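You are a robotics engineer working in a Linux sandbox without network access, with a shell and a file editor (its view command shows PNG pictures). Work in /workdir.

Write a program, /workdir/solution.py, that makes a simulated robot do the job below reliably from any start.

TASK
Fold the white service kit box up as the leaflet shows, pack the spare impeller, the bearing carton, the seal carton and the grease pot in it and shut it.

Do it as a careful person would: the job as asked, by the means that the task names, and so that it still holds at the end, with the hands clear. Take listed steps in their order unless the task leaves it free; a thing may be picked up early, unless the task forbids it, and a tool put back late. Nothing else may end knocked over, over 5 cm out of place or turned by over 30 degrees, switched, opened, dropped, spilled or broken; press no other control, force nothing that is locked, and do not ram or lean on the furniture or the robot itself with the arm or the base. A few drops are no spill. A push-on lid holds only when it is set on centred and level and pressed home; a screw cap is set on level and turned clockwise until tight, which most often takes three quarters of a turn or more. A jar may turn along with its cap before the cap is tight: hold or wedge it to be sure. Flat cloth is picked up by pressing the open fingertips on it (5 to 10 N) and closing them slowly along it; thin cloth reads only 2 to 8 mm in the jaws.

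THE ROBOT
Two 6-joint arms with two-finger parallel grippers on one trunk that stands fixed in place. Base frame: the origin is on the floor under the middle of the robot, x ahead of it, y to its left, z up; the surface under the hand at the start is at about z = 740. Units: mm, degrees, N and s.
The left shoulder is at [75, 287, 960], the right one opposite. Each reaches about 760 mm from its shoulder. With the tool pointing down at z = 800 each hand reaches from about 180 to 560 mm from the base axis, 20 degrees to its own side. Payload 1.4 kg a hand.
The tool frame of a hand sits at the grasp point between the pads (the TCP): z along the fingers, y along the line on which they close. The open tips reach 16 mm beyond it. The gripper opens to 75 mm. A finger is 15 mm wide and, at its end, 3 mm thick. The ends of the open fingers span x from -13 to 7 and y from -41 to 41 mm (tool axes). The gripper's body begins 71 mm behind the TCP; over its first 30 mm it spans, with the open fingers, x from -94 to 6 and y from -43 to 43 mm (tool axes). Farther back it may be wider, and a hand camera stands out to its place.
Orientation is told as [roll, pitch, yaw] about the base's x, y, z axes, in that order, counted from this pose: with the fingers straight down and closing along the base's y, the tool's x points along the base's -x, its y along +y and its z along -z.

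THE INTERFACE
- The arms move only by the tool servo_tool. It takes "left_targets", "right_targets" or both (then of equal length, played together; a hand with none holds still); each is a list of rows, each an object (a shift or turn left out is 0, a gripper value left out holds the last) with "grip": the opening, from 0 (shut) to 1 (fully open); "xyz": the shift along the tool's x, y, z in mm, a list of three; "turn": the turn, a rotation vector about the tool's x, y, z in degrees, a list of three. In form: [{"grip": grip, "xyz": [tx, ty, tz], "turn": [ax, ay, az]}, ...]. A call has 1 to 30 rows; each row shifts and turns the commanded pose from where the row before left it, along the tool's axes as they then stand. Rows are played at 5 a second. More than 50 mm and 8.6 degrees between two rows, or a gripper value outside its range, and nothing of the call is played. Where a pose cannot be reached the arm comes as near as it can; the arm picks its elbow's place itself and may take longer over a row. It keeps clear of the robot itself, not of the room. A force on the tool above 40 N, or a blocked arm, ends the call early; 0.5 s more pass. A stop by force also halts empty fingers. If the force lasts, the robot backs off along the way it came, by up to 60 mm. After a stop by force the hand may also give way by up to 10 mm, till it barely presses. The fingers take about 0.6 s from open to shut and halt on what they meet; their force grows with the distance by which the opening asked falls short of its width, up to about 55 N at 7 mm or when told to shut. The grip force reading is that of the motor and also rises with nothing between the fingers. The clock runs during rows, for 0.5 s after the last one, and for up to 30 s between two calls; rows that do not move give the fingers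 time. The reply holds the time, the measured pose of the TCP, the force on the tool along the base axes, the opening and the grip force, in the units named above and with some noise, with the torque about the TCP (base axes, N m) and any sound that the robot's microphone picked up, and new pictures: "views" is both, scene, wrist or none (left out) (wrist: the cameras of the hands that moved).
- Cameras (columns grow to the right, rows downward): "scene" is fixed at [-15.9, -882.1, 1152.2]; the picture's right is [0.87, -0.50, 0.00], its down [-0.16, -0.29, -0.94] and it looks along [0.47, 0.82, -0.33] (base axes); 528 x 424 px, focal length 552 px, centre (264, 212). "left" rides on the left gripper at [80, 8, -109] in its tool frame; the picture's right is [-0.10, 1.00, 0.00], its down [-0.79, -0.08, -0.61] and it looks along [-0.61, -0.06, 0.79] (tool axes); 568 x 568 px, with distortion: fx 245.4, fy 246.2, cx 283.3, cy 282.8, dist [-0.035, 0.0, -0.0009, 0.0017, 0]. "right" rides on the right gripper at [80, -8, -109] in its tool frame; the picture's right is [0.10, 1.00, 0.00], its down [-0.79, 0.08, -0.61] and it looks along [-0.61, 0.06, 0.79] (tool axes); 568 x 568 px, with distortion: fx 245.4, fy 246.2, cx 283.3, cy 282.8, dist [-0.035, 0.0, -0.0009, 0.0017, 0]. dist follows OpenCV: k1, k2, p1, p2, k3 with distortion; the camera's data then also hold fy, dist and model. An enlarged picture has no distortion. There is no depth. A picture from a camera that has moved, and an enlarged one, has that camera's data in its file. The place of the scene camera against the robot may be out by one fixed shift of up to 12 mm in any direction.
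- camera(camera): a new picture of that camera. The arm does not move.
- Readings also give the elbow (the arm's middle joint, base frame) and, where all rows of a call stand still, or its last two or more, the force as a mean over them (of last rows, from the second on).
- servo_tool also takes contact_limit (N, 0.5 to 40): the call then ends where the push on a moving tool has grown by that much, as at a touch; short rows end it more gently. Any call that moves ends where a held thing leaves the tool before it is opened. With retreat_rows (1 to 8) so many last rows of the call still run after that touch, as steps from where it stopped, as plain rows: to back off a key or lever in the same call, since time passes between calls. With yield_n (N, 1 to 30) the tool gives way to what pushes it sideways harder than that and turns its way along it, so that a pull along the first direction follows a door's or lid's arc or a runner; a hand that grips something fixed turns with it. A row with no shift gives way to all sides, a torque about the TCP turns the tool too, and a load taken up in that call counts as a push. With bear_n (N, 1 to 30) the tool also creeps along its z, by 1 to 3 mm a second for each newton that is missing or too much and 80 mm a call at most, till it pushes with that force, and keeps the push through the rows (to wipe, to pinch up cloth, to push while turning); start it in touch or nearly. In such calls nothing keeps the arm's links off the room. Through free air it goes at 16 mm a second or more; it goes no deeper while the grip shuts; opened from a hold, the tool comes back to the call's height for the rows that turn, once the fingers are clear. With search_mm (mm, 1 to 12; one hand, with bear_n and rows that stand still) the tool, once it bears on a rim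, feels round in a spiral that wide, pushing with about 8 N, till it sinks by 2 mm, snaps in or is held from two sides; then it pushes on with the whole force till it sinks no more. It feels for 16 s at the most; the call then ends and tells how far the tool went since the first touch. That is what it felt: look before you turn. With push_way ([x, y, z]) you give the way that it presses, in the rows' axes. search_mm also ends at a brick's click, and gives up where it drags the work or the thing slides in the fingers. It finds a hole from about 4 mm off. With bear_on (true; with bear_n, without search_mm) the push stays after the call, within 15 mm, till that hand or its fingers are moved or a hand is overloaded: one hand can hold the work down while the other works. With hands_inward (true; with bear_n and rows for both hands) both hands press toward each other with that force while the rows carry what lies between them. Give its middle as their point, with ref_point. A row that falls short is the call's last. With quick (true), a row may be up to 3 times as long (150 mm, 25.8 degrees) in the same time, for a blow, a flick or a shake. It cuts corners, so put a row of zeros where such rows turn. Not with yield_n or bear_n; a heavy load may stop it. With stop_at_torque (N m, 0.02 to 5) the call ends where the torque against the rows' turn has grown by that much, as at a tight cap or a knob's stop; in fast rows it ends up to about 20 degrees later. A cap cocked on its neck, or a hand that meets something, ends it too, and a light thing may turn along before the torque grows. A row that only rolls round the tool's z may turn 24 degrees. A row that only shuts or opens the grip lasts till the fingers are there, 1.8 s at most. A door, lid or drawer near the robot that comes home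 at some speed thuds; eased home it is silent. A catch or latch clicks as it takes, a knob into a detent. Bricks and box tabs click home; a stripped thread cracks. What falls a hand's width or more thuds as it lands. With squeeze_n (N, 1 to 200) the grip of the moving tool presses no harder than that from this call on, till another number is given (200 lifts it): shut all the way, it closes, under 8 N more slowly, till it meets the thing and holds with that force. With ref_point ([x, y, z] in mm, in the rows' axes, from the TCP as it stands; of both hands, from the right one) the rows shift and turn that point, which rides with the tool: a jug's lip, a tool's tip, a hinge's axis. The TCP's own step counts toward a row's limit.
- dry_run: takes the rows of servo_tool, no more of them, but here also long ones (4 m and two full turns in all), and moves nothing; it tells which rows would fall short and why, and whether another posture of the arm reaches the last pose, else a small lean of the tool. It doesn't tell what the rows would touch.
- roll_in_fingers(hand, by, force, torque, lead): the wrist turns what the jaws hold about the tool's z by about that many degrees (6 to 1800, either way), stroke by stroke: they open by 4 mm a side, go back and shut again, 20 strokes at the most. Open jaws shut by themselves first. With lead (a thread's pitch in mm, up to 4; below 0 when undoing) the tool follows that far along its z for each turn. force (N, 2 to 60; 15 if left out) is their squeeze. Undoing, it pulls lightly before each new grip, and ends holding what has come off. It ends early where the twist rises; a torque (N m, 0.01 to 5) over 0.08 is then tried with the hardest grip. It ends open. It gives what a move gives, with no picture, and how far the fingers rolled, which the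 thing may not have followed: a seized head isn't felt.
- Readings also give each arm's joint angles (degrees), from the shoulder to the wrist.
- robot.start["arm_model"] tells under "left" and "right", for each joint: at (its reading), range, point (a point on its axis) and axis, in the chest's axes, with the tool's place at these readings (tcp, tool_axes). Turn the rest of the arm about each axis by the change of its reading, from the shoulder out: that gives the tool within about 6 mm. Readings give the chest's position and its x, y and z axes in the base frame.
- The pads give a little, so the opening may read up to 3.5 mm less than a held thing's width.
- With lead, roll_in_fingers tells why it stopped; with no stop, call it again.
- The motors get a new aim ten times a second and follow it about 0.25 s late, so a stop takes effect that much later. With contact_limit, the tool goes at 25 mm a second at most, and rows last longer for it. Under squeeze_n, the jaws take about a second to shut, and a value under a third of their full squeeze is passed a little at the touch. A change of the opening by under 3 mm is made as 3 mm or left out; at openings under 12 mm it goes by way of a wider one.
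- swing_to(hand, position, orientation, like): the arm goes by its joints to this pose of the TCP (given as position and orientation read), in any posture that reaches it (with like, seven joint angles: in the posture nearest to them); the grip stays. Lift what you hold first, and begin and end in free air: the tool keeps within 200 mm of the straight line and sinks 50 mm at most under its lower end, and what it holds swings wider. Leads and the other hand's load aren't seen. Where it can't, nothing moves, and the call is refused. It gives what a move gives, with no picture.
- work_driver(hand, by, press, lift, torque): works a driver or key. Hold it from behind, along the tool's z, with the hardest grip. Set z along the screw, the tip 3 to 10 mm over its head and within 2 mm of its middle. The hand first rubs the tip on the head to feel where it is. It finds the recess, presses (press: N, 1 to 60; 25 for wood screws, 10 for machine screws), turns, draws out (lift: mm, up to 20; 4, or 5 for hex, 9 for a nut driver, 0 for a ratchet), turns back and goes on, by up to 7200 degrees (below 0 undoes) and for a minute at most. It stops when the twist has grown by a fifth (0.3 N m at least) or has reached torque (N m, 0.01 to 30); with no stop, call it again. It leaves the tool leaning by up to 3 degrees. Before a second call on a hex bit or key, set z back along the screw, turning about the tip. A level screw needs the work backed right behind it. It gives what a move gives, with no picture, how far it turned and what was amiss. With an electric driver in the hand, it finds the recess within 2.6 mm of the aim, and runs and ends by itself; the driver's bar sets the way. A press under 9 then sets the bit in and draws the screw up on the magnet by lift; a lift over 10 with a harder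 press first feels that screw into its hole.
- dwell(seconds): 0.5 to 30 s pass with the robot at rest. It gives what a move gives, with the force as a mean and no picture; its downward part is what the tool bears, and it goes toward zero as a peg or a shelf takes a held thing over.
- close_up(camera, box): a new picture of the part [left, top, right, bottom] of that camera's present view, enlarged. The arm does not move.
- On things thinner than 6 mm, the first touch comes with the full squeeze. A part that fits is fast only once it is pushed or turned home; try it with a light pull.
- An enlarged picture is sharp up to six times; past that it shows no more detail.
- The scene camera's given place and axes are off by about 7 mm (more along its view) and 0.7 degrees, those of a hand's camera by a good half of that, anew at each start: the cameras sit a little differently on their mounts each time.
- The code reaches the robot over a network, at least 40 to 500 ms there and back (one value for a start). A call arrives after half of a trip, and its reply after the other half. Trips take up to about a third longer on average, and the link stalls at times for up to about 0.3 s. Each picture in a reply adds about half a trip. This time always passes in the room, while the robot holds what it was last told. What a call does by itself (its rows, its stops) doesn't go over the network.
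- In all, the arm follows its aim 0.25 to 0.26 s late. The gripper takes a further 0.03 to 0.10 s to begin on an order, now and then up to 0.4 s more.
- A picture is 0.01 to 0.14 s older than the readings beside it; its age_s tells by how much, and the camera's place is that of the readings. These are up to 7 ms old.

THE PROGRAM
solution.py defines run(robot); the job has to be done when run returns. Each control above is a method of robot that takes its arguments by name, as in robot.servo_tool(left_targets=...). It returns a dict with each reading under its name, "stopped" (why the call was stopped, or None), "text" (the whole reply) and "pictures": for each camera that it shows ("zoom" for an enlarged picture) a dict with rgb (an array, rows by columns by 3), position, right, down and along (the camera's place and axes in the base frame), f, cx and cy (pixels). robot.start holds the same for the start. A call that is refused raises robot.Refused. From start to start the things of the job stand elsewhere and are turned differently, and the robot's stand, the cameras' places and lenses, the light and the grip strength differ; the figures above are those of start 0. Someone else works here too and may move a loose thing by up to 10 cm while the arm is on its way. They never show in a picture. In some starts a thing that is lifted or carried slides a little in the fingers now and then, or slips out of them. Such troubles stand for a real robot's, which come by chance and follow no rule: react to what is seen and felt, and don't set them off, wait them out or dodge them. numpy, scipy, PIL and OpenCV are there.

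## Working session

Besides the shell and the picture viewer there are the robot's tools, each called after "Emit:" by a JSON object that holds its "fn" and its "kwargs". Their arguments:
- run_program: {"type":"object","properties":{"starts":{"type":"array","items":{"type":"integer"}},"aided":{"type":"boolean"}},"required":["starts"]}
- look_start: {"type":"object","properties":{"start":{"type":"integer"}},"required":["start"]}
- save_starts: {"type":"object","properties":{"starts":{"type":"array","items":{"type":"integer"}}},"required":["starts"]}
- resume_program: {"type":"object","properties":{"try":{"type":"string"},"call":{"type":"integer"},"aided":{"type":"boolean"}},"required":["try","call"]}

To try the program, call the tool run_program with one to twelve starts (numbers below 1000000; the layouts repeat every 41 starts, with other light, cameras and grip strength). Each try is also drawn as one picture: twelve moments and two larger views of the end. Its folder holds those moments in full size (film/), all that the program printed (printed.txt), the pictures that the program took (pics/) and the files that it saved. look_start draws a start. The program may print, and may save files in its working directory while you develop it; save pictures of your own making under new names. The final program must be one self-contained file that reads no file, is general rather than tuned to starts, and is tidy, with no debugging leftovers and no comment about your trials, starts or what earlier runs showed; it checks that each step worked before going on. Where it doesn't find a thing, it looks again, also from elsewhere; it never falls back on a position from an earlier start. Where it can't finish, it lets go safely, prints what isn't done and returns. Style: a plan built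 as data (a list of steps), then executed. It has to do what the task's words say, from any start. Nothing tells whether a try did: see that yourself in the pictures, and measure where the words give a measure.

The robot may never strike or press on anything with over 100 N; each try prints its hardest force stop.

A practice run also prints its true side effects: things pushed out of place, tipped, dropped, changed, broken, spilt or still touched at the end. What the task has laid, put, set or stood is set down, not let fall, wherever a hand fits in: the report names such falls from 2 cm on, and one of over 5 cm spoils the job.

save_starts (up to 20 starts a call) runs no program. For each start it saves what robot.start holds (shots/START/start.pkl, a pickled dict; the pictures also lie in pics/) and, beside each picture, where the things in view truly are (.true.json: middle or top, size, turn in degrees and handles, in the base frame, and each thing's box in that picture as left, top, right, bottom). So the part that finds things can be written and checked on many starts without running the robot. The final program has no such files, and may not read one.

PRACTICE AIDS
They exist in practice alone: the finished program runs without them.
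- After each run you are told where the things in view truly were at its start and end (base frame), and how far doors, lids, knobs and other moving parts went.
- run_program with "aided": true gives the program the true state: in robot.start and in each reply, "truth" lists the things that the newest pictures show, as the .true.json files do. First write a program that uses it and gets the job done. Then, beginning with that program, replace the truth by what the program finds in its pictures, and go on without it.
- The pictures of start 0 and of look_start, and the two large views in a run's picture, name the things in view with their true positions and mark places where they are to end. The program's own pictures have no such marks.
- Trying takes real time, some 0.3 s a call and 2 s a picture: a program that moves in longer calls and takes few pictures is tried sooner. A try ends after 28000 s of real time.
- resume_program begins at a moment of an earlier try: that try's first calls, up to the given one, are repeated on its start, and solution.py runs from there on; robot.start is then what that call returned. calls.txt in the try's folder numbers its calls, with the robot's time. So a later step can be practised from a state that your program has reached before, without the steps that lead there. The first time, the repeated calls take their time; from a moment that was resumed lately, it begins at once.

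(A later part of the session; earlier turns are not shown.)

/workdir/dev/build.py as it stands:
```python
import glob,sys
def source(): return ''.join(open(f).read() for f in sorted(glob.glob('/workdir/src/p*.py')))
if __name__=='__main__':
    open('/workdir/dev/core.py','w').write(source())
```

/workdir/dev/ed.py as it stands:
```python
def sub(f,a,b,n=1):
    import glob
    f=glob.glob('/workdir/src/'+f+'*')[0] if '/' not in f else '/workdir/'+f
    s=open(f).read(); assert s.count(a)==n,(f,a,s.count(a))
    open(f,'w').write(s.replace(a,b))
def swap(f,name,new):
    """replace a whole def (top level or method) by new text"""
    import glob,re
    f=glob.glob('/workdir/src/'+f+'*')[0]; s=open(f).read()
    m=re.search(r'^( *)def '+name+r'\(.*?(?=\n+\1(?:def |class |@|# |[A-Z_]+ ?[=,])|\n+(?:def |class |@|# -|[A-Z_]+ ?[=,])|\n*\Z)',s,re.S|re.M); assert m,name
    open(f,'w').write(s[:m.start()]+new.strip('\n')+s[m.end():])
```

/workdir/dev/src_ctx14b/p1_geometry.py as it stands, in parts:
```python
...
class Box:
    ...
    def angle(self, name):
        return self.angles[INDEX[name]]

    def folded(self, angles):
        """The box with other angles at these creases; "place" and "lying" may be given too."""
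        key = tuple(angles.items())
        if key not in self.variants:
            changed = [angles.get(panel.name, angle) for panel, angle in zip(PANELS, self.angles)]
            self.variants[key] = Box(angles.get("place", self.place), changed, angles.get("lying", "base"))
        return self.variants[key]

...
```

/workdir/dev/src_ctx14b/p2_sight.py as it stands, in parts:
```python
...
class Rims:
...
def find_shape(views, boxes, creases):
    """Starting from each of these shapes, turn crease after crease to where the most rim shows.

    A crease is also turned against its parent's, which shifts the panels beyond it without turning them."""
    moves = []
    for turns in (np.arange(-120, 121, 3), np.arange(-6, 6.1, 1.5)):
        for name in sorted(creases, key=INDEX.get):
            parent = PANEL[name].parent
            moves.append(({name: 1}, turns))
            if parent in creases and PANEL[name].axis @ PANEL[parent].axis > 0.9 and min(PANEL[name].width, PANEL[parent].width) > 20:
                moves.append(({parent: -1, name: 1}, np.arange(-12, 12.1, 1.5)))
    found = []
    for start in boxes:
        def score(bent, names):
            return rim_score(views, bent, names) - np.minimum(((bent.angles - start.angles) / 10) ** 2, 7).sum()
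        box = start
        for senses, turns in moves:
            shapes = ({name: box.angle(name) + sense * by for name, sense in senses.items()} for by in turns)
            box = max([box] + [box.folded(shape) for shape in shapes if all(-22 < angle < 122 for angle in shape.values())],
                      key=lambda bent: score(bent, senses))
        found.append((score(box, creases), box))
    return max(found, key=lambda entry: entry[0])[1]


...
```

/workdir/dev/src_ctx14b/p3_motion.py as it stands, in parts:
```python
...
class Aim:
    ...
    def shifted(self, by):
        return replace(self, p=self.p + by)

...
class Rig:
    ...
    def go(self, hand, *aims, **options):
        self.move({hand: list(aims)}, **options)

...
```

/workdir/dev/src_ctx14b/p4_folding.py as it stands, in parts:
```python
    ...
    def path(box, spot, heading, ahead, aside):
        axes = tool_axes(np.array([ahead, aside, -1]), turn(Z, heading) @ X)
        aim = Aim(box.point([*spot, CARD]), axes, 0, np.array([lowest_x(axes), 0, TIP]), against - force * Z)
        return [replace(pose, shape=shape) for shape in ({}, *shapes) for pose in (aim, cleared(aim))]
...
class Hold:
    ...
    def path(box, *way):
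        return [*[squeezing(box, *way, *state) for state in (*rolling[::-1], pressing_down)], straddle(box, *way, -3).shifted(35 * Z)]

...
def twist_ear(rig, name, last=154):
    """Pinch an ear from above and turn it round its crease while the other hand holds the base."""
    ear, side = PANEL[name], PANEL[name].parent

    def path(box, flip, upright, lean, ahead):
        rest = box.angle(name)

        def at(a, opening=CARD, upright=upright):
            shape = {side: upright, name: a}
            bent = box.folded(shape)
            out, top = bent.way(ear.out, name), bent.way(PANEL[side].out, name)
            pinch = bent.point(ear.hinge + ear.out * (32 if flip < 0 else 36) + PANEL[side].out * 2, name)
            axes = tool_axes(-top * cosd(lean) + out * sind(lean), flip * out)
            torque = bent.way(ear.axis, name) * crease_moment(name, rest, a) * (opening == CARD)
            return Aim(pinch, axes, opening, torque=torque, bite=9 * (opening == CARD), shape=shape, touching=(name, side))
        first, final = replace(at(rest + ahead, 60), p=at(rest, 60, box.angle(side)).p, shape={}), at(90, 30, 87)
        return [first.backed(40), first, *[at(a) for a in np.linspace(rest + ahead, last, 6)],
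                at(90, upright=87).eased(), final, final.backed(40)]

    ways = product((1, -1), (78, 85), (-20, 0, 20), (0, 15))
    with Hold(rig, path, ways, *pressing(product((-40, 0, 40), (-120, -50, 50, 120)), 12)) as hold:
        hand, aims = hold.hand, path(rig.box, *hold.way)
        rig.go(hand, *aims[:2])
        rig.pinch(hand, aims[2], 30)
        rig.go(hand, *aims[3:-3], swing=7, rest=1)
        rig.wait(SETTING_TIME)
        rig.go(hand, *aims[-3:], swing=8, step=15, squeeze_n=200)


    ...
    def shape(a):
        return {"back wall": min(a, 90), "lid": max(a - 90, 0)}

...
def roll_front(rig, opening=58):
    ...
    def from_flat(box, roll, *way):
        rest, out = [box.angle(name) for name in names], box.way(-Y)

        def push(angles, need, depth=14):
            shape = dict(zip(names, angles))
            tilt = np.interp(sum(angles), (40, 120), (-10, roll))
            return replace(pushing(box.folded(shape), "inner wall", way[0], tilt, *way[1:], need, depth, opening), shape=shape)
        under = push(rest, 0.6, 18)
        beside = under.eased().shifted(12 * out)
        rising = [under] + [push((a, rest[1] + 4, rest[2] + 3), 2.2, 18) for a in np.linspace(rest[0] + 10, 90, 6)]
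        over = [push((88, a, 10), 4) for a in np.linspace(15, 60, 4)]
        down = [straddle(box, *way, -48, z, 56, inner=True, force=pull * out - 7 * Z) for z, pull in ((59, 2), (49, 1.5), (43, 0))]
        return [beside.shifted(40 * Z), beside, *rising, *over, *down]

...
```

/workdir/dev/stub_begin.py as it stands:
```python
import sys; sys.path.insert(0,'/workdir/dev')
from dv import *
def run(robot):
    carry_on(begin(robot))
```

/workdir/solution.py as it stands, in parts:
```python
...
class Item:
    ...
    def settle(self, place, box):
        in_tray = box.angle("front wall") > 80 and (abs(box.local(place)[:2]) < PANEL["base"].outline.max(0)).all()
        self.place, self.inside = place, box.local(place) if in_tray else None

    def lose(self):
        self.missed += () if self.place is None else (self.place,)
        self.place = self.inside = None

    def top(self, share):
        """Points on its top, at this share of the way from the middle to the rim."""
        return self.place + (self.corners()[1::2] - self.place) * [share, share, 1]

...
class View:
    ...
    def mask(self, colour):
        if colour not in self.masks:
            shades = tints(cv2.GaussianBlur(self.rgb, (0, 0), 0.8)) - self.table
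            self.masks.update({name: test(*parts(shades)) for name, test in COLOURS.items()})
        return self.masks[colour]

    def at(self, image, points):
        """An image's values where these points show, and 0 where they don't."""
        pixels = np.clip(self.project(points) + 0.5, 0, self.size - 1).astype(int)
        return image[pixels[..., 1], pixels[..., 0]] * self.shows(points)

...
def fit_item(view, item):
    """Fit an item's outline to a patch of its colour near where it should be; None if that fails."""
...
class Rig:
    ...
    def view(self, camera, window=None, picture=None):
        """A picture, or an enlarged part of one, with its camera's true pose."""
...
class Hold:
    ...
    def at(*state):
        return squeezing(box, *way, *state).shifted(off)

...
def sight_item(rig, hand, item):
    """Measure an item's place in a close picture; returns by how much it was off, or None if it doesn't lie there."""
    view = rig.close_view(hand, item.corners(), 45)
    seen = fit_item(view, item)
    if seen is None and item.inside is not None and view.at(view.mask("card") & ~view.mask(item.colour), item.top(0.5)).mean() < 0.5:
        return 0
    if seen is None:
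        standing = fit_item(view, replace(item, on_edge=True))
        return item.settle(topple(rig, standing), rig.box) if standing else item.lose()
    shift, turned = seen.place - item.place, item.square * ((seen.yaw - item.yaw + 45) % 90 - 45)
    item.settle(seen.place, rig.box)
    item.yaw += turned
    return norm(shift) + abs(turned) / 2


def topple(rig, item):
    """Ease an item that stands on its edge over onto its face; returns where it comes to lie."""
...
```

```bash
cd /workdir; cat dev/seg; bash dev/seg 090_start44 378 425 170; echo; bash dev/seg 090_start51 340 392 150 | grep -v travel
```

```text
#!/bin/bash
# usage: seg RUN_startN from to [width]
awk -v a=$2 -v b=$3 '{n=($1+0>0)?$1+0:(($2+0>0)?$2+0:n)} n>=a&&n<=b' /workdir/runs/$1/log.txt | grep -v -E "^[0-9]+ travel .*w75/0$" | sed -E 's/^([0-9]+) ([a-z_<>]{2})[a-z_<>]* /\1\2 /; s/ r-?[01],-?[01],-?[01] / /g' | grep -v "^ODD.*left the tool" | cut -c1-${4:-130}
378ra l@18,-184,46 e0,-1,-0 F1,7,0 w75/0 IW=8 WT=9 FW=17
379ra l@18,-180,53 e0,0,1 F0,7,-2 w75/0 IW=10 WT=10 FW=19
380ra l@18,-177,58 e0,0,-0 F0,6,0 w75/1 FW=22
381ra l@18,-172,63 e0,1,0 F0,7,-0 w75/1 IW=11 WT=12 FW=25
382ra l@18,-169,68 e0,0,-0 F-1,6,-1 w75/1 FW=28
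383ra l@18,-164,74 e0,1,1 F-2,6,-1 w75/0 FW=32
384ra l@18,-160,78 e0,0,-1 F-3,5,-3 w75/0 FW=35
385ra l@18,-156,81 e0,0,-1 F-1,6,-3 w75/0 FW=38
386ra l@18,-151,85 e0,0,-0 F-2,6,-2 w75/0 FW=41
387ra l@16,-201,105 e-2,-1,-1 F2,-1,-0 w75/0 IW=0 WT=-0 FW=15
388__ r@48,62,81 e-6,-2,2 F-1,-1,0 w0/40 RBE=82
SEEN 392 t800 s0.76 FW=15 IW=0 RBE=82/89 WT=-0 @371,25,-175 d3,3,-0
STEP 392 roll the front wall into its slots
  pair ('left', (0, 15, 1, -20), ((20, 50), 135, -0.2, 0.4))
393tr l@-15,-207,47 e0,-2,-2 F0,0,-0 w58/0
395tr r@12,68,78 e-1,1,-2 F-3,-1,-1 w0/39
396la r@21,52,13 e1,2,0 F0,1,-1 w0/39
397la r@21,53,3 e1,3,-0 F1,-1,-4 w0/40
398la r@21,52,3 e0,-1,1 F0,4,-16 w0/39
ODD 400 stopped in row 5 (left hand): the force on the tool passed its limit at 40 N (the readings are from after the stop); the commanded pose is now the measured one []
400ro l@-16,-235,6 e0,0,0 F-1,-1,-4 w58/0
SAYS 400 roll the front wall into its slots: stopped in row 5 (left hand): the force on the tool passed its limit at 40 N (the readings are from after the stop); the comm
401le l@-16,-236,6 e0,0,0 F1,1,-5 w58/0 r@25,51,4 e0,0,1 F0,-1,-5 w0/40
402le l@-16,-229,8 e0,6,2 F-2,-2,-8 w72/0
403le l@-5,-240,66 e-3,4,3 F0,-1,1 w72/0
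404le r@22,48,6 e-2,-3,1 F-1,2,-4 w14/0 box369,23,741,-175,0 LBE=92
405le r@17,66,60 e-2,-1,-1 F0,0,2 w14/0 LBE=90
SEEN 411 t836 s0.78 FW=15 IW=0 LS=86 RBE=82/89 RS=84 WT=-0 @369,23,-175 d3,2,-0
  choose ('left', (-96.5, -30, -1, -30))
415tr l@-94,-43,66 e3,7,-4 F-2,1,-0 w30/0
417ca l@-98,-32,35 e-1,-2,-1 F-2,1,-1 w30/0
418pi l@-100,-30,36 e-3,0,-0 F-3,2,0 w2/34 box373,23,741,-175,0 LS=90
419ca l@-111,-21,35 e0,0,-1 F-2,2,-0 w2/34 box382,23,742,180,0
420ca l@-99,-48,73 e-2,2,2 F1,-1,0 w30/0 LS=87
SEEN 423 t856 s0.74 RBE=82/89 @382,23,180 d3,2,-0
  pair ('left', (0, -15, 1, -20), ((20, 50), 135, -0.2, 0.4))
424tr l@16,-205,48 e1,-1,-1 F0,0,-1 w58/0

340ra l@18,-155,79 e0,3,-1 F-2,6,-2 w75/0 FW=37
341ra l@18,-151,82 e0,3,-1 F-3,5,-3 w75/1 FW=39
342ra l@16,-200,98 e-2,0,-3 F3,-1,1 w75/0 IW=0 WT=-0 FW=15
343__ r@16,61,81 e-7,-4,3 F0,-1,1 w0/42
SEEN 347 t820 s0.80 FW=15 IW=0 WT=-0 @377,22,-179 d7,2,-0
STEP 347 roll the front wall into its slots
  pair ('left', (0, -15, 1, -20), ((20, 50), 135, -0.2, 0.4))
348tr l@16,-203,46 e1,1,-3 F0,1,-1 w58/0
350tr r@9,64,79 e-3,-2,-0 F-3,-1,0 w0/42
351la r@21,51,13 e1,1,-0 F0,-1,-0 w0/42
352la r@21,51,3 e1,1,-0 F0,-1,-5 w0/42
353la r@20,50,4 e-1,-1,1 F2,0,-19 w0/42
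ODD 355 stopped in row 5 (left hand): the force on the tool passed its limit at 40 N (the readings are from after the stop); the commanded pose is now
355ro l@15,-232,6 e0,0,0 F-1,-1,-4 w58/0
SAYS 355 roll the front wall into its slots: stopped in row 5 (left hand): the force on the tool passed its limit at 40 N (the readings are from after
356le l@16,-232,6 e0,0,0 F-2,0,-6 w58/0 r@24,48,4 e-1,1,1 F0,0,-5 w0/41
357le l@15,-227,9 e0,4,2 F-1,0,-8 w71/0 box377,21,741,-179,0
358le l@25,-239,66 e-5,0,3 F0,0,2 w72/0
359le r@22,45,5 e-2,-3,1 F1,2,-3 w14/0 box374,19,741,-179,0 LBE=97 LS=84
360le r@16,62,61 e0,-3,1 F0,1,1 w14/0 LBE=91
SEEN 366 t862 s0.82 FW=15 IW=0 LS=84 RS=84 WT=-0 @374,19,-179 d7,2,-0
  pair ('left', (0, -15, 1, -20), ((20, 50), 135, -0.2, 0.4))
367tr l@15,-206,49 e0,-1,-1 F1,1,-2 w58/0
369tr r@12,63,79 e0,-4,-0 F-2,-1,-0 w0/41
370la r@22,52,11 e2,2,-2 F0,0,-0 w0/41
371la r@21,52,3 e1,2,-0 F0,-1,-5 w0/42
372la r@20,51,4 e-1,-1,1 F1,1,-19 w0/41
ODD 374 stopped in row 5 (left hand): the force on the tool passed its limit at 40 N (the readings are from after the stop); the commanded pose is now
374ro l@15,-234,6 e0,0,0 F-1,-1,-5 w58/0
SAYS 374 roll the front wall into its slots: stopped in row 5 (left hand): the force on the tool passed its limit at 40 N (the readings are from after
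375le l@15,-234,7 e0,0,0 F0,-1,-5 w58/0 r@24,50,4 e0,0,1 F1,0,-4 w0/41
376le l@15,-229,9 e0,5,2 F-1,-2,-9 w71/0
377le l@25,-238,66 e-4,3,2 F0,0,1 w72/0
378le r@22,46,6 e-2,-3,1 F1,1,-2 w14/0 box372,18,741,-179,0 LBE=96
379le r@16,62,62 e0,-4,1 F-1,0,0 w14/0 LBE=91
SEEN 385 t904 s0.83 FW=15 IW=0 LS=83 RS=84 WT=-0 @372,18,-179 d7,1,-0
  pair ('left', (0, -15, 1, -20), ((20, 50), 135, -0.2, 0.4))
386tr l@16,-205,47 e1,-1,-2 F1,0,-1 w58/0
388tr r@11,67,77 e-1,0,-3 F-3,-1,-1 w0/41
389la r@22,51,10 e2,1,-3 F0,0,-0 w0/41
390la r@21,51,3 e1,1,-0 F1,-2,-4 w0/41
391la r@21,50,4 e0,-1,1 F1,0,-19 w0/41
```

```bash
cd /workdir; for d in runs/08[5-7]_* runs/090_*; do awk '/^STEP.*lift the front wall/{f=1} /^STEP.*roll/{f=0} f&&/^SEEN/{for(i=1;i<=NF;i++) if($i~/^FW=/) printf "%s ", $i}' $d/log.txt; done; echo; bash dev/seg 090_start41 192 213 260; bash dev/seg 090_start47 205 240 150 | grep -v "tr "
```

```text
FW=15 FW=16 FW=16 FW=5 FW=16 FW=15 FW=15 FW=16 FW=15 FW=14 FW=15 FW=14 FW=15 FW=5 FW=11 FW=16 FW=6 FW=12 FW=16 FW=15 FW=16 FW=16 FW=1 FW=16 FW=14 FW=16 FW=3 FW=15 FW=16 FW=6 FW=14 FW=16 FW=4 FW=15 FW=16 FW=13 FW=14 FW=14 FW=14 FW=15 FW=16 FW=15 
192tr r@-106,51,35 e7,1,-4 r0,-2,-0 F6,1,0 w0/42 LS=83
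193tr r@-92,51,35 e12,1,-9 r0,-3,-0 F7,0,1 w0/42 LS=98
194tr r@-91,51,35 e8,1,-12 r0,-2,-0 F7,1,2 w0/43 LS=99
195tr r@-82,52,39 e6,2,-10 r0,-2,-0 F7,1,1 w0/42 LS=111
196tr r@-74,53,36 e4,3,-8 r1,-2,-0 F6,1,-2 w0/42 FW=0 LS=122
197tr r@-67,52,31 e6,3,-9 F5,1,-2 w0/42 LS=135 LFE=-0
198tr r@-66,52,30 e4,2,-6 F8,1,-4 w0/42 LS=136 LBE=-3 LFE=-3
199tr r@-65,52,29 e1,2,-3 F8,1,-5 w0/43 LS=139 LBE=-9 LFE=-9
200tr r@-64,52,28 e0,2,-1 F8,1,-7 w0/42 LS=141 LBE=-13 LFE=-13
201tr r@-63,52,27 e0,2,1 F7,0,-7 w0/42 LS=142 LBE=-16 LFE=-16
203fo r@-113,45,72 e-1,-5,-0 F0,0,1 w0/42 LS=85 LBE=-8 LFE=-8
ODD 204 None ['left hand out of reach, approached as far as the arm can: row 6 (row 6: the arm would meet the other arm; short by 21.0 mm and 1.0 degrees)']
204__ l@-6,-62,3 e0,0,0 F1,0,1 w0/38
SAYS 204 fold the left side up: a move fell short
ODD 205 None ['left hand out of reach, approached as far as the arm can: row 1 (row 1: the arm would meet the other arm; short by 3.0 mm and 3.0 degrees)', 'right hand out of reach, approached as far as the arm can: row 1 (row 1: the arm would meet the other a
205le l@-4,-62,2 e0,0,0 F1,-1,1 w0/38 r@-111,41,76 e0,0,0 F-1,0,2 w0/43
ODD 206 None ['right hand out of reach, approached as far as the arm can: row 1 (row 1: the arm would meet the other arm; short by 43.0 mm and 5.0 degrees)']
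206le r@-112,41,76 e0,0,0 F-1,0,0 w14/0
ODD 207 None ['left hand out of reach, approached as far as the arm can: row 1 (row 1: the arm would meet the other arm; short by 3.0 mm and 2.0 degrees)']
207le l@-4,-63,3 e0,0,0 F1,0,1 w14/0 box355,26,741,-180,0
211tr l@78,-292,262 e2,-1,2 F1,0,1 w75/0 box353,28,742,-179,0
SEEN 213 t399 s0.89 LBE=-8 LFE=-8 LS=85 @353,28,-179 d-2,3,-1
STEP 213 fold the left front ear in
  choose ('left', (-96.5, -30, -1, -30))
205fo l@-153,-49,8 e2,1,-3 F-1,1,-1 w0/38
206fo l@-154,-50,-2 e2,0,-5 F1,0,-4 w0/38
207fo l@-142,-55,9 e2,-5,-1 F7,-1,2 w0/38 LS=31
208fo l@-126,-54,27 e2,-5,1 F8,-1,1 w0/38 LS=58
221fo l@-113,-45,74 e-1,5,1 F0,0,1 w0/38 LS=92 LFE=-37 LBE=-37
222__ r@-2,61,81 e-4,-1,0 F0,0,1 w0/38
SEEN 226 t446 s0.81 LBE=-37/-2 LFE=-37/-4 LS=92 @370,35,-171 d-6,-8,-1
STEP 226 fold the left front ear in
  choose ('left', (-96.5, -30, -1, -30))
232ca l@-97,-33,34 e0,-3,-2 F-2,2,-1 w30/0
233pi l@-99,-31,35 e-3,-1,-1 F-3,1,0 w2/34 box374,34,742,-170,0 LS=90
234ca l@-118,-13,35 e2,-1,-1 F-3,1,0 w2/34 box389,33,742,-179,0
235ca l@-97,-48,70 e0,2,-1 F-1,0,1 w30/0
SEEN 238 t465 s0.79 LBE=-37/-2 LFE=-37/-3 @389,33,-179 d-6,-8,-1
  pair ('left', (1, 85, -20, 0), ((40, 120), 135, 0.1, 0.4))
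```

```bash
cd /workdir; awk '{n=($1+0>0)?$1+0:(($2+0>0)?$2+0:n)} n>=203&&n<=221' runs/090_start47/log.txt | cut -c1-150; grep -h "SEEN" runs/08[5-7]_*/log.txt runs/090_*/log.txt | grep -o -E "[LR][FB]E=-[0-9]+(/-?[0-9]+)?" | sed -E 's/.*=-([0-9]+).*/\1/' | sort -n | uniq -c | tr '\n' ';'; bash dev/seg 090_start47 238 310 150 | grep -E "SEEN|pair|pi|SAYS"
```

```text
203 land r@-2,62,1 e0,-1,-0 r0,1,1 F1,2,-18 w0/38
205 fold_over l@-153,-49,8 e2,1,-3 r-1,0,-1 F-1,1,-1 w0/38
206 fold_over l@-154,-50,-2 e2,0,-5 r-1,0,-1 F1,0,-4 w0/38
207 fold_over l@-142,-55,9 e2,-5,-1 r-1,-1,1 F7,-1,2 w0/38 LS=31
208 fold_over l@-126,-54,27 e2,-5,1 r0,-1,1 F8,-1,1 w0/38 LS=58
209 track l@-111,-55,34 e7,-5,-1 r-1,-2,0 F6,0,1 w0/38 LS=76
210 track l@-104,-55,35 e9,-5,-3 r-1,-2,0 F6,1,-0 w0/38 LS=84
211 track l@-93,-55,35 e13,-5,-8 r-1,-3,0 F6,0,0 w0/38 LS=98
212 track l@-91,-55,35 e8,-5,-11 r-1,-2,0 F6,-1,2 w0/38 LS=99
213 track l@-85,-55,38 e4,-6,-10 r-1,-1,0 F6,0,1 w0/38 box370,35,741,-171,0 LS=108
214 track l@-76,-55,35 e0,-6,-9 r-1,-1,0 F7,-2,-0 w0/38 LS=121
215 track l@-65,-56,32 e4,-6,-8 r-1,-1,1 F6,-1,-3 w0/38 LS=135 FW=-0
216 track l@-64,-55,31 e4,-5,-5 r-1,-1,1 F6,0,-7 w0/38 LFE=-5 LS=138 LBE=-5
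217 track l@-61,-55,29 e4,-5,-1 r-1,-1,1 F4,1,-14 w0/38 LFE=-16 LS=143 LBE=-16
218 track l@-60,-55,27 e5,-5,0 r-1,-1,1 F4,1,-12 w0/38 LFE=-23 LS=145 LBE=-23
219 track l@-59,-55,26 e8,-5,1 r-1,-2,1 F2,2,-15 w0/38 LFE=-29 LS=148 LBE=-29
221 fold_over l@-113,-45,74 e-1,5,1 r1,1,-0 F0,0,1 w0/38 LS=92 LFE=-37 LBE=-37
      6 0;     48 1;      8 4;      4 5;      6 6;     16 7;      8 8;      4 9;      8 10;      6 11;     12 12;      4 13;      4 14;      2 15;      1 17;      1 18;      1 29;      6 31;      7 37;SEEN 238 t465 s0.79 LBE=-37/-2 LFE=-37/-3 @389,33,-179 d-6,-8,-1
  pair ('left', (1, 85, -20, 0), ((40, 120), 135, 0.1, 0.4))
247pi l@-124,-134,38 e-23,-15,10 r-3,4,1 F0,2,-3 w0/2 LFE=-28
SAYS 247 fold the left front ear in: the card is not flat in the fingers
SEEN 256 t502 s0.82 LBE=-37/-1 LFE=-29/-3 LS=82 @387,32,-179 d-5,-9,-1
  pair ('left', (1, 85, -20, 0), ((40, 120), 135, 0.1, 0.4))
265pi l@-105,-121,25 e-4,-2,-3 F3,-1,0 w20/0 LFE=-16 LS=84
266pi l@-101,-121,26 e0,-2,-3 F4,0,0 w2/33 LFE=-2
SEEN 274 t549 s0.83 LBE=-37/-1 LFE=90/93 LS=87 @388,31,-179 d-6,-8,-1
  pair ('left', (-1, 85, 0, 15), ((40, 120), 225, -0.2, 0.8))
283pi l@93,-115,28 e0,-1,-2 F-2,0,0 w20/0 RFE=2
284pi l@93,-116,28 e0,-1,-2 F-2,0,-1 w2/34 RFE=11
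SEEN 292 t596 s0.80 LBE=-37/-1 RFE=90/94 RS=84 @387,32,-179 d-5,-9,-1
  pair ('right', (1, 85, 0, 0), ((40, -120), 90, -0.2, -0.8))
301pi r@-105,122,28 e-5,3,-1 F-1,-1,-1 w20/0 LBE=-16 LS=84
302pi r@-101,122,28 e-1,3,-1 F-4,-1,-1 w2/33 LBE=-2
SEEN 310 t642 s0.81 LBE=88 LS=87 @387,31,-179 d-5,-8,-1
  pair ('right', (-1, 85, -20, 15), ((-40, -120), 135, -0.2, -0.8))
```

```bash
cd /workdir; cat dev/vb.py; nproc; ls runs/090_start47/obs | tr '\n' ' '
```

```text
"""offline fit_box on saved observations: vb.py GLOB"""
from dv import *
import glob
seen=None
for f in sorted(glob.glob('/workdir/runs/'+sys.argv[1]+'*/obs/[0-9]*.pkl')):
    if len(sys.argv)>2 and not any(c in f for c in sys.argv[2:]): continue
    belief,views,before,unsure,T=pickle.load(open(f,'rb')); views=[big(v) for v in views]; before=Box(before.place,before.angles); t0=time.time()
    key=(f[:-8],str(T))
    if key==seen: continue
    seen=key
    share,b=fit_box(belief,views,before,unsure); B=b.box; o=[]
    for k,v in sorted(T.items()):
        if k=='box': o.append('d'+f0(change_to(Box((v[0],v[1],v[3]),B.angles),B.place)))
        elif PN[k] in unsure or abs(B.angle(PN[k])-v)>4: o.append(f'{k}={v:.0f}/{B.angle(PN[k]):.0f}')
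    bad=share<.68 or any(abs(B.angle(PN[k])-v)>4.5 for k,v in T.items() if PN.get(k) in unsure)
    if bad or len(sys.argv)>2: print(f.split('/')[3][4:],f[-8:-4],f's{share:.2f}',*o,f'{time.time()-t0:.1f}s',flush=True)
    cv2.imwrite('/workdir/view/a.png',np.hstack([overlay(v,None) for v in views]))
2
0106.pkl 0126.pkl 0155.pkl 0167.pkl 0185.pkl 0197.pkl 0226.pkl 0238.pkl 0256.pkl 0274.pkl 0292.pkl 0310.pkl 0328.pkl 0362.pkl 0397.pkl 0409.pkl 0429.pkl 0441.pkl 0458.pkl 0463.pkl 0475.pkl 0497.pkl 0509.pkl 0532.pkl 0544.pkl 0566.pkl 0578.pkl 0580.pkl 0598.pkl 0617.pkl 0637.pkl 0657.pkl 0698.pkl item0050.pkl item0052.pkl item0064.pkl item0066.pkl item0068.pkl item0080.pkl item0082.pkl item0084.pkl item0096.pkl item0582.pkl item0595.pkl item0600.pkl item0614.pkl item0619.pkl item0634.pkl item0639.pkl item0653.pkl 
```

```bash
cd /workdir; cat > /tmp/e3.py <<'EOF'
import sys; sys.path.insert(0,'/workdir/dev')
from ed import *
sub('p2','''            box = max([box] + [box.folded(shape) for shape in shapes if all(-22 < angle < 122 for angle in shape.values())],
                      key=lambda bent: score(bent, senses))
''','''            shapes = (shape for shape in shapes if all((-50 if "ear" in name else -22) < angle < 122 for name, angle in shape.items()))
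            box = max([box, *map(box.folded, shapes)], key=lambda bent: score(bent, senses))
''')
sub('p4','ways = product((1, -1), (78, 85), (-20, 0, 20), (0, 15))','ways = product((1, -1), (78, 85), (-20, 0, 20), np.array([0, 15]) + max(-12 - rig.box.angle(name), 0))')
sub('p4','under = push(rest, 0.6, 18)','under = push(rest, 0.6, 16)')
sub('p4','''        rig.go(hand, *aims[:2])
        for aim in aims[2:-4]:
''','''        rig.go(hand, aims[0], aims[1].shifted(12 * Z))
        rig.go(hand, aims[1], step=3)
        for aim in aims[2:-4]:
''')
EOF
python3 /tmp/e3.py; python3 dev/build.py; cd dev; python3 vb.py 090_start47 0226 0256; timeout 550 python3 vb.py 090_start4[0-4] | cut -c1-150
```

```text
start47 0226 s0.84 LBE=-37/-39 LFE=-37/-39 LS=92/92 d-6,-8,-1 1.4s
start47 0256 s0.85 LBE=-37/-1 LFE=-29/-30 LS=82/82 d-5,-9,-1 1.1s
start40 0380 s0.79 FW=90/90 IW=94/101 LS=90/89 RFE=90/94 RS=90/91 WT=85/88 d10,0,-1 2.3s
start40 0704 s0.34 BW=88/108 FL=86/86 LID=94/111 RFE=90/94 WT=82/87 d18,-23,0 4.8s
start41 0327 s0.80 RBE=91/86 RS=84/85 d-2,2,-1 1.0s
start41 0412 s0.78 FW=90/90 IW=100/101 LS=90/89 RS=89/90 WT=79/89 d-1,3,-0 2.2s
start41 0485 s0.61 BW=47/45 LID=38/41 WT=78/88 d-1,2,0 2.0s
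start41 0566 s0.72 BW=38/35 LID=30/35 WT=78/88 d-2,3,-1 1.9s
start41 0718 s0.40 BW=88/110 FL=85/93 LID=95/70 WT=78/86 d0,-22,-0 2.8s
start43 0339 s0.81 FW=90/90 IW=100/101 LFE=90/94 LS=89/90 RS=89/89 WT=79/89 d-9,1,0 2.1s
start43 0403 s0.13 BW=48/96 LFE=90/94 LID=38/121 WT=79/88 d-6,16,15 1.8s
start43 0647 s0.56 BW=88/107 FL=87/100 LFE=90/94 LID=93/74 WT=79/87 d-6,15,0 5.4s
start44 0462 s0.82 FW=90/91 IW=98/88 LS=89/88 RBE=82/89 RS=89/91 WT=81/86 d2,3,1 2.0s
start44 0509 s0.10 BW=48/21 IW=98/87 LID=38/26 WT=82/86 d8,-30,-16 1.9s
start44 0748 s0.46 BW=88/117 FL=85/75 IW=99/88 LID=95/67 WT=80/85 d8,-25,-0 7.5s
```

```bash
cd /workdir; grep -h "^ITEM" runs/090_*/log.txt | awk '{print $5}' | sed -E 's/off([0-9]+)/\1/' | sort -n | uniq -c | tr '\n' ';'; cat > /tmp/e4.py <<'EOF'
import sys; sys.path.insert(0,'/workdir/dev')
from ed import *
sub('p5','''    if seen is None and item.inside is not None and view.at(view.mask("card") & ~view.mask(item.colour), item.top(0.5)).mean() < 0.5:
        return 0
    if seen is None:
        standing = fit_item(view, replace(item, on_edge=True))
        return item.settle(topple(rig, standing), rig.box) if standing else item.lose()
''','''    if seen is None:
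        if item.missed and (standing := fit_item(view, replace(item, on_edge=True))):
            return item.settle(topple(rig, standing), rig.box)
        if item.inside is not None and view.at(view.mask("card") & ~view.mask(item.colour), item.top(0.5)).mean() < 0.5:
            return 0        # the tray hides a part of it
        return item.lose()
''')
EOF
python3 /tmp/e4.py; python3 dev/build.py; cp dev/stub_begin.py solution.py
```

```text
      7 0;      2 none;     33 1;     28 2;     23 3;     14 4;     15 5;     17 6;     15 7;      7 8;      7 9;      3 10;      1 11;      5 12;      1 13;      2 14;      3 17;      1 19;      1 20;      2 22;      2 23;      2 24;      2 25;      1 27;      1 30;      1 35;      1 36;      1 37;      1 41;      1 49;
```

Emit:
{"fn": "run_program", "kwargs": {"starts": [52,53,54,55,56,57,58,59,60,61,62,63], "aided": true}}

```text
start 52: the program ran to its end; ended at 1367 s after 668 calls; force stops 0; side effects: none; picture: runs/091_start52/film.png
truly, at the start (base frame, mm): white service kit box middle [368.0, -59.0, 741.0], turned 167.0 degrees; spare impeller middle [573.0, 204.0, 749.0], turned -109.0 degrees; white service kit box inside top [367.0, -60.0, 743.0], turned 167.0 degrees; bearing carton middle [398.0, 228.0, 748.0], turned 168.0 degrees; seal carton middle [252.0, -504.0, 749.0], turned -125.0 degrees; grease pot middle [454.0, -420.0, 749.0], turned -11.0 degrees; white service kit box lid middle [320.0, -273.0, 741.0], turned to 0.0 degrees (shut 90.0, open 0.0); white service kit box back wall middle [343.0, -168.0, 741.0], turned to -0.0 degrees (shut 90.0, open 0.0); white service kit box right front ear middle [273.0, 78.0, 741.0], turned to -0.0 degrees (shut 90.0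, open 0.0); white service kit box right lid wing middle [210.0, -252.0, 741.0], turned to 0.0 degrees (shut 90.0, open 0.0); white service kit box left lid wing middle [428.0, -300.0, 741.0], turned to 0.0 degrees (shut 90.0, open 0.0); white service kit box right back ear middle [224.0, -141.0, 741.0], turned to 0.0 degrees (shut 90.0, open 0.0); white service kit box right side middle [249.0, -32.0, 741.0], turned to 0.0 degrees (shut 90.0, open 0.0); white service kit box lid flap middle [298.0, -373.0, 741.0], turned to 0.0 degrees (shut 90.0, open 0.0); white service kit box left back ear middle [462.0, -195.0, 741.0], turned to 0.0 degrees (shut 90.0, open 0.0); white service kit box front wall middle [392.0, 51.0, 741.0], turned to -0.0 degrees (shut 90.0, open 0.0)
truly, at the end (base frame, mm): white service kit box middle [384.0, 52.0, 741.0], turned -167.0 degrees; white service kit box wall top middle [364.0, 133.0, 793.0], turned to 85.5 degrees (shut 90.0, open 0.0); white service kit box front wall middle [364.0, 136.0, 767.0], turned to 89.5 degrees (shut 90.0, open 0.0); white service kit box inner wall middle [365.0, 129.0, 768.0], turned to 93.7 degrees (shut 90.0, open 0.0); white service kit box right back ear middle [336.0, -45.0, 767.0], turned to 89.6 degrees (shut 90.0, open 0.0); white service kit box lid middle [385.0, 45.0, 790.0], turned to 94.3 degrees (shut 90.0, open 0.0); white service kit box right side middle [290.0, 29.0, 767.0], turned to 89.6 degrees (shut 90.0, open 0.0); white service kit box right lid wing middle [294.0, 26.0, 770.0], turned to 88.1 degrees (shut 90.0, open 0.0); white service kit box back wall middle [404.0, -34.0, 767.0], turned to 87.6 degrees (shut 90.0, open 0.0); white service kit box left side middle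 [478.0, 74.0, 767.0], turned to 89.9 degrees (shut 90.0, open 0.0)
truly, parts that move: white service kit box lid turns from 90 (shut) to 0 (open) degrees: 0 at the start, -0.9 to 94.3 on the way, 94.3 at the end; white service kit box back wall turns from 90 (shut) to 0 (open) degrees: -0 at the start, -0.8 to 90.5 on the way, 87.6 at the end; white service kit box right front ear turns from 90 (shut) to 0 (open) degrees: -0 at the start, -21 to 154.6 on the way, 89.9 at the end; white service kit box right lid wing turns from 90 (shut) to 0 (open) degrees: 0 at the start, 0 to 151 on the way, 88.1 at the end; white service kit box left lid wing turns from 90 (shut) to 0 (open) degrees: 0 at the start, 0 to 153.3 on the way, 88.9 at the end; white service kit box right back ear turns from 90 (shut) to 0 (open) degrees: 0 at the start, -21 to 155 on the way, 89.6 at the end; white service kit box right side turns from 90 (shut) to 0 (open) degrees: 0 at the start, 0 to 143.8 on the way, 89.6 at the end; white service kit box lid flap turns from 90 (shut) to 0 (open) degrees: 0 at the start, -21.7 to 111 on the way, 85.4 at the end

start 53: the program ran to its end; ended at 1580 s after 704 calls; force stops 0; side effects: none; picture: runs/091_start53/film.png
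truly, at the start (base frame, mm): white service kit box middle [493.0, 14.0, 741.0], turned 175.0 degrees; spare impeller middle [663.0, 334.0, 749.0], turned -111.0 degrees; white service kit box inside top [493.0, 13.0, 743.0], turned 175.0 degrees; bearing carton middle [490.0, 362.0, 748.0], turned 89.0 degrees; seal carton middle [587.0, -373.0, 749.0], turned 68.0 degrees; grease pot middle [706.0, -292.0, 749.0], turned -3.0 degrees; white service kit box right front ear middle [380.0, 136.0, 741.0], turned to -0.0 degrees (shut 90.0, open 0.0); white service kit box right side middle [371.0, 24.0, 741.0], turned to 0.0 degrees (shut 90.0, open 0.0); white service kit box front wall middle [502.0, 126.0, 741.0], turned to -0.0 degrees (shut 90.0, open 0.0); white service kit box wall top middle [504.0, 155.0, 741.0], turned to -0.0 degrees (shut 90.0, open 0.0); white service kit box inner wall middle [506.0, 183.0, 741.0], turned to -0.0 degrees (shut 90.0, open 0.0); white service kit box lid flap middle [467.0, -306.0, 741.0], turned to 0.0 degrees (shut 90.0, open 0.0); white service kit box right back ear middle [362.0, -87.0, 741.0], turned to 0.0 degrees (shut 90.0, open 0.0); white service kit box right lid wing middle [363.0, -199.0, 741.0], turned to 0.0 degrees (shut 90.0, open 0.0); white service kit box back wall middle [484.0, -98.0, 741.0], turned to -0.0 degrees (shut 90.0, open 0.0); white service kit box lid middle [475.0, -204.0, 741.0], turned to 0.0 degrees (shut 90.0, open 0.0)
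truly, at the end (base frame, mm): white service kit box middle [378.0, 44.0, 741.0], turned -167.0 degrees; white service kit box wall top middle [359.0, 126.0, 793.0], turned to 82.0 degrees (shut 90.0, open 0.0); white service kit box front wall middle [358.0, 129.0, 767.0], turned to 89.5 degrees (shut 90.0, open 0.0); white service kit box inner wall middle [360.0, 122.0, 768.0], turned to 97.1 degrees (shut 90.0, open 0.0); white service kit box right back ear middle [330.0, -52.0, 767.0], turned to 89.7 degrees (shut 90.0, open 0.0); white service kit box lid middle [380.0, 37.0, 789.0], turned to 94.7 degrees (shut 90.0, open 0.0); white service kit box right side middle [284.0, 23.0, 767.0], turned to 89.7 degrees (shut 90.0, open 0.0); white service kit box right lid wing middle [289.0, 19.0, 769.0], turned to 89.2 degrees (shut 90.0, open 0.0); white service kit box back wall middle [398.0, -41.0, 767.0], turned to 87.7 degrees (shut 90.0, open 0.0); white service kit box left side middle [472.0, 66.0, 767.0], turned to 89.7 degrees (shut 90.0, open 0.0)
truly, parts that move: white service kit box right front ear turns from 90 (shut) to 0 (open) degrees: -0 at the start, -27.9 to 154.3 on the way, 89.9 at the end; white service kit box right side turns from 90 (shut) to 0 (open) degrees: 0 at the start, 0 to 146.7 on the way, 89.7 at the end; white service kit box front wall turns from 90 (shut) to 0 (open) degrees: -0 at the start, -0.1 to 90.6 on the way, 89.5 at the end; white service kit box wall top turns from 90 (shut) to 0 (open) degrees: -0 at the start, -0.1 to 97.3 on the way, 82 at the end; white service kit box inner wall turns from 90 (shut) to 0 (open) degrees: -0 at the start, -0 to 113.7 on the way, 97.1 at the end; white service kit box lid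 flap turns from 90 (shut) to 0 (open) degrees: 0 at the start, -20.2 to 100.2 on the way, 85.1 at the end; white service kit box right back ear turns from 90 (shut) to 0 (open) degrees: 0 at the start, -27.9 to 154.6 on the way, 89.7 at the end; white service kit box right lid wing turns from 90 (shut) to 0 (open) degrees: 0 at the start, 0 to 152.9 on the way, 89.2 at the end

start 54: the program ran to its end; ended at 1521 s after 697 calls; force stops 0; side effects: none; picture: runs/091_start54/film.png
truly, at the start (base frame, mm): white service kit box middle [442.0, -117.0, 741.0], turned 173.0 degrees; spare impeller middle [489.0, 325.0, 749.0], turned -179.0 degrees; white service kit box inside top [442.0, -118.0, 743.0], turned 173.0 degrees; bearing carton middle [645.0, 295.0, 748.0], turned -127.0 degrees; seal carton middle [534.0, -567.0, 749.0], turned 35.0 degrees; grease pot middle [685.0, -310.0, 749.0], turned -161.0 degrees; white service kit box right front ear middle [334.0, 9.0, 741.0], turned to -0.0 degrees (shut 90.0, open 0.0); white service kit box right back ear middle [308.0, -213.0, 741.0], turned to 0.0 degrees (shut 90.0, open 0.0); white service kit box inner wall middle [461.0, 52.0, 741.0], turned to -0.0 degrees (shut 90.0, open 0.0); white service kit box back wall middle [429.0, -228.0, 741.0], turned to -0.0 degrees (shut 90.0, open 0.0); white service kit box wall top middle [458.0, 24.0, 741.0], turned to -0.0 degrees (shut 90.0, open 0.0); white service kit box right side middle [320.0, -102.0, 741.0], turned to 0.0 degrees (shut 90.0, open 0.0); white service kit box right lid wing middle [305.0, -325.0, 741.0], turned to 0.0 degrees (shut 90.0, open 0.0); white service kit box front wall middle [455.0, -5.0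, 741.0], turned to -0.0 degrees (shut 90.0, open 0.0); white service kit box lid middle [416.0, -334.0, 741.0], turned to 0.0 degrees (shut 90.0, open 0.0); white service kit box left back ear middle [550.0, -242.0, 741.0], turned to 0.0 degrees (shut 90.0, open 0.0)
truly, at the end (base frame, mm): white service kit box middle [389.0, 38.0, 741.0], turned -169.0 degrees; white service kit box wall top middle [373.0, 120.0, 793.0], turned to 82.5 degrees (shut 90.0, open 0.0); white service kit box front wall middle [372.0, 123.0, 767.0], turned to 89.5 degrees (shut 90.0, open 0.0); white service kit box inner wall middle [374.0, 116.0, 768.0], turned to 97.0 degrees (shut 90.0, open 0.0); white service kit box lid flap middle [375.0, 112.0, 765.0], turned to 84.7 degrees (shut 90.0, open 0.0); white service kit box right back ear middle [339.0, -57.0, 767.0], turned to 89.5 degrees (shut 90.0, open 0.0); white service kit box lid middle [391.0, 31.0, 789.0], turned to 94.7 degrees (shut 90.0, open 0.0); white service kit box back wall middle [407.0, -48.0, 767.0], turned to 87.6 degrees (shut 90.0, open 0.0); white service kit box right side middle [295.0, 19.0, 767.0], turned to 89.8 degrees (shut 90.0, open 0.0); white service kit box right lid wing middle [300.0, 15.0, 769.0], turned to 88.6 degrees (shut 90.0, open 0.0); white service kit box left side middle [484.0, 57.0, 767.0], turned to 89.7 degrees (shut 90.0, open 0.0)
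truly, parts that move: white service kit box right front ear turns from 90 (shut) to 0 (open) degrees: -0 at the start, -10 to 154.8 on the way, 89.6 at the end; white service kit box right back ear turns from 90 (shut) to 0 (open) degrees: 0 at the start, -10 to 154.7 on the way, 89.5 at the end; white service kit box inner wall turns from 90 (shut) to 0 (open) degrees: -0 at the start, -0 to 112.5 on the way, 97 at the end; white service kit box back wall turns from 90 (shut) to 0 (open) degrees: -0 at the start, -0.4 to 90.5 on the way, 87.6 at the end; white service kit box wall top turns from 90 (shut) to 0 (open) degrees: -0 at the start, -0.3 to 97.7 on the way, 82.5 at the end; white service kit box right side turns from 90 (shut) to 0 (open) degrees: 0 at the start, 0 to 139.4 on the way, 89.8 at the end; white service kit box right lid wing turns from 90 (shut) to 0 (open) degrees: 0 at the start, 0 to 153.2 on the way, 88.6 at the end; white service kit box front wall turns from 90 (shut) to 0 (open) degrees: -0 at the start, -0.3 to 93.1 on the way, 89.5 at the end

start 55: the program ran to its end; ended at 1514 s after 724 calls; force stops 0; side effects: none; picture: runs/091_start55/film.png
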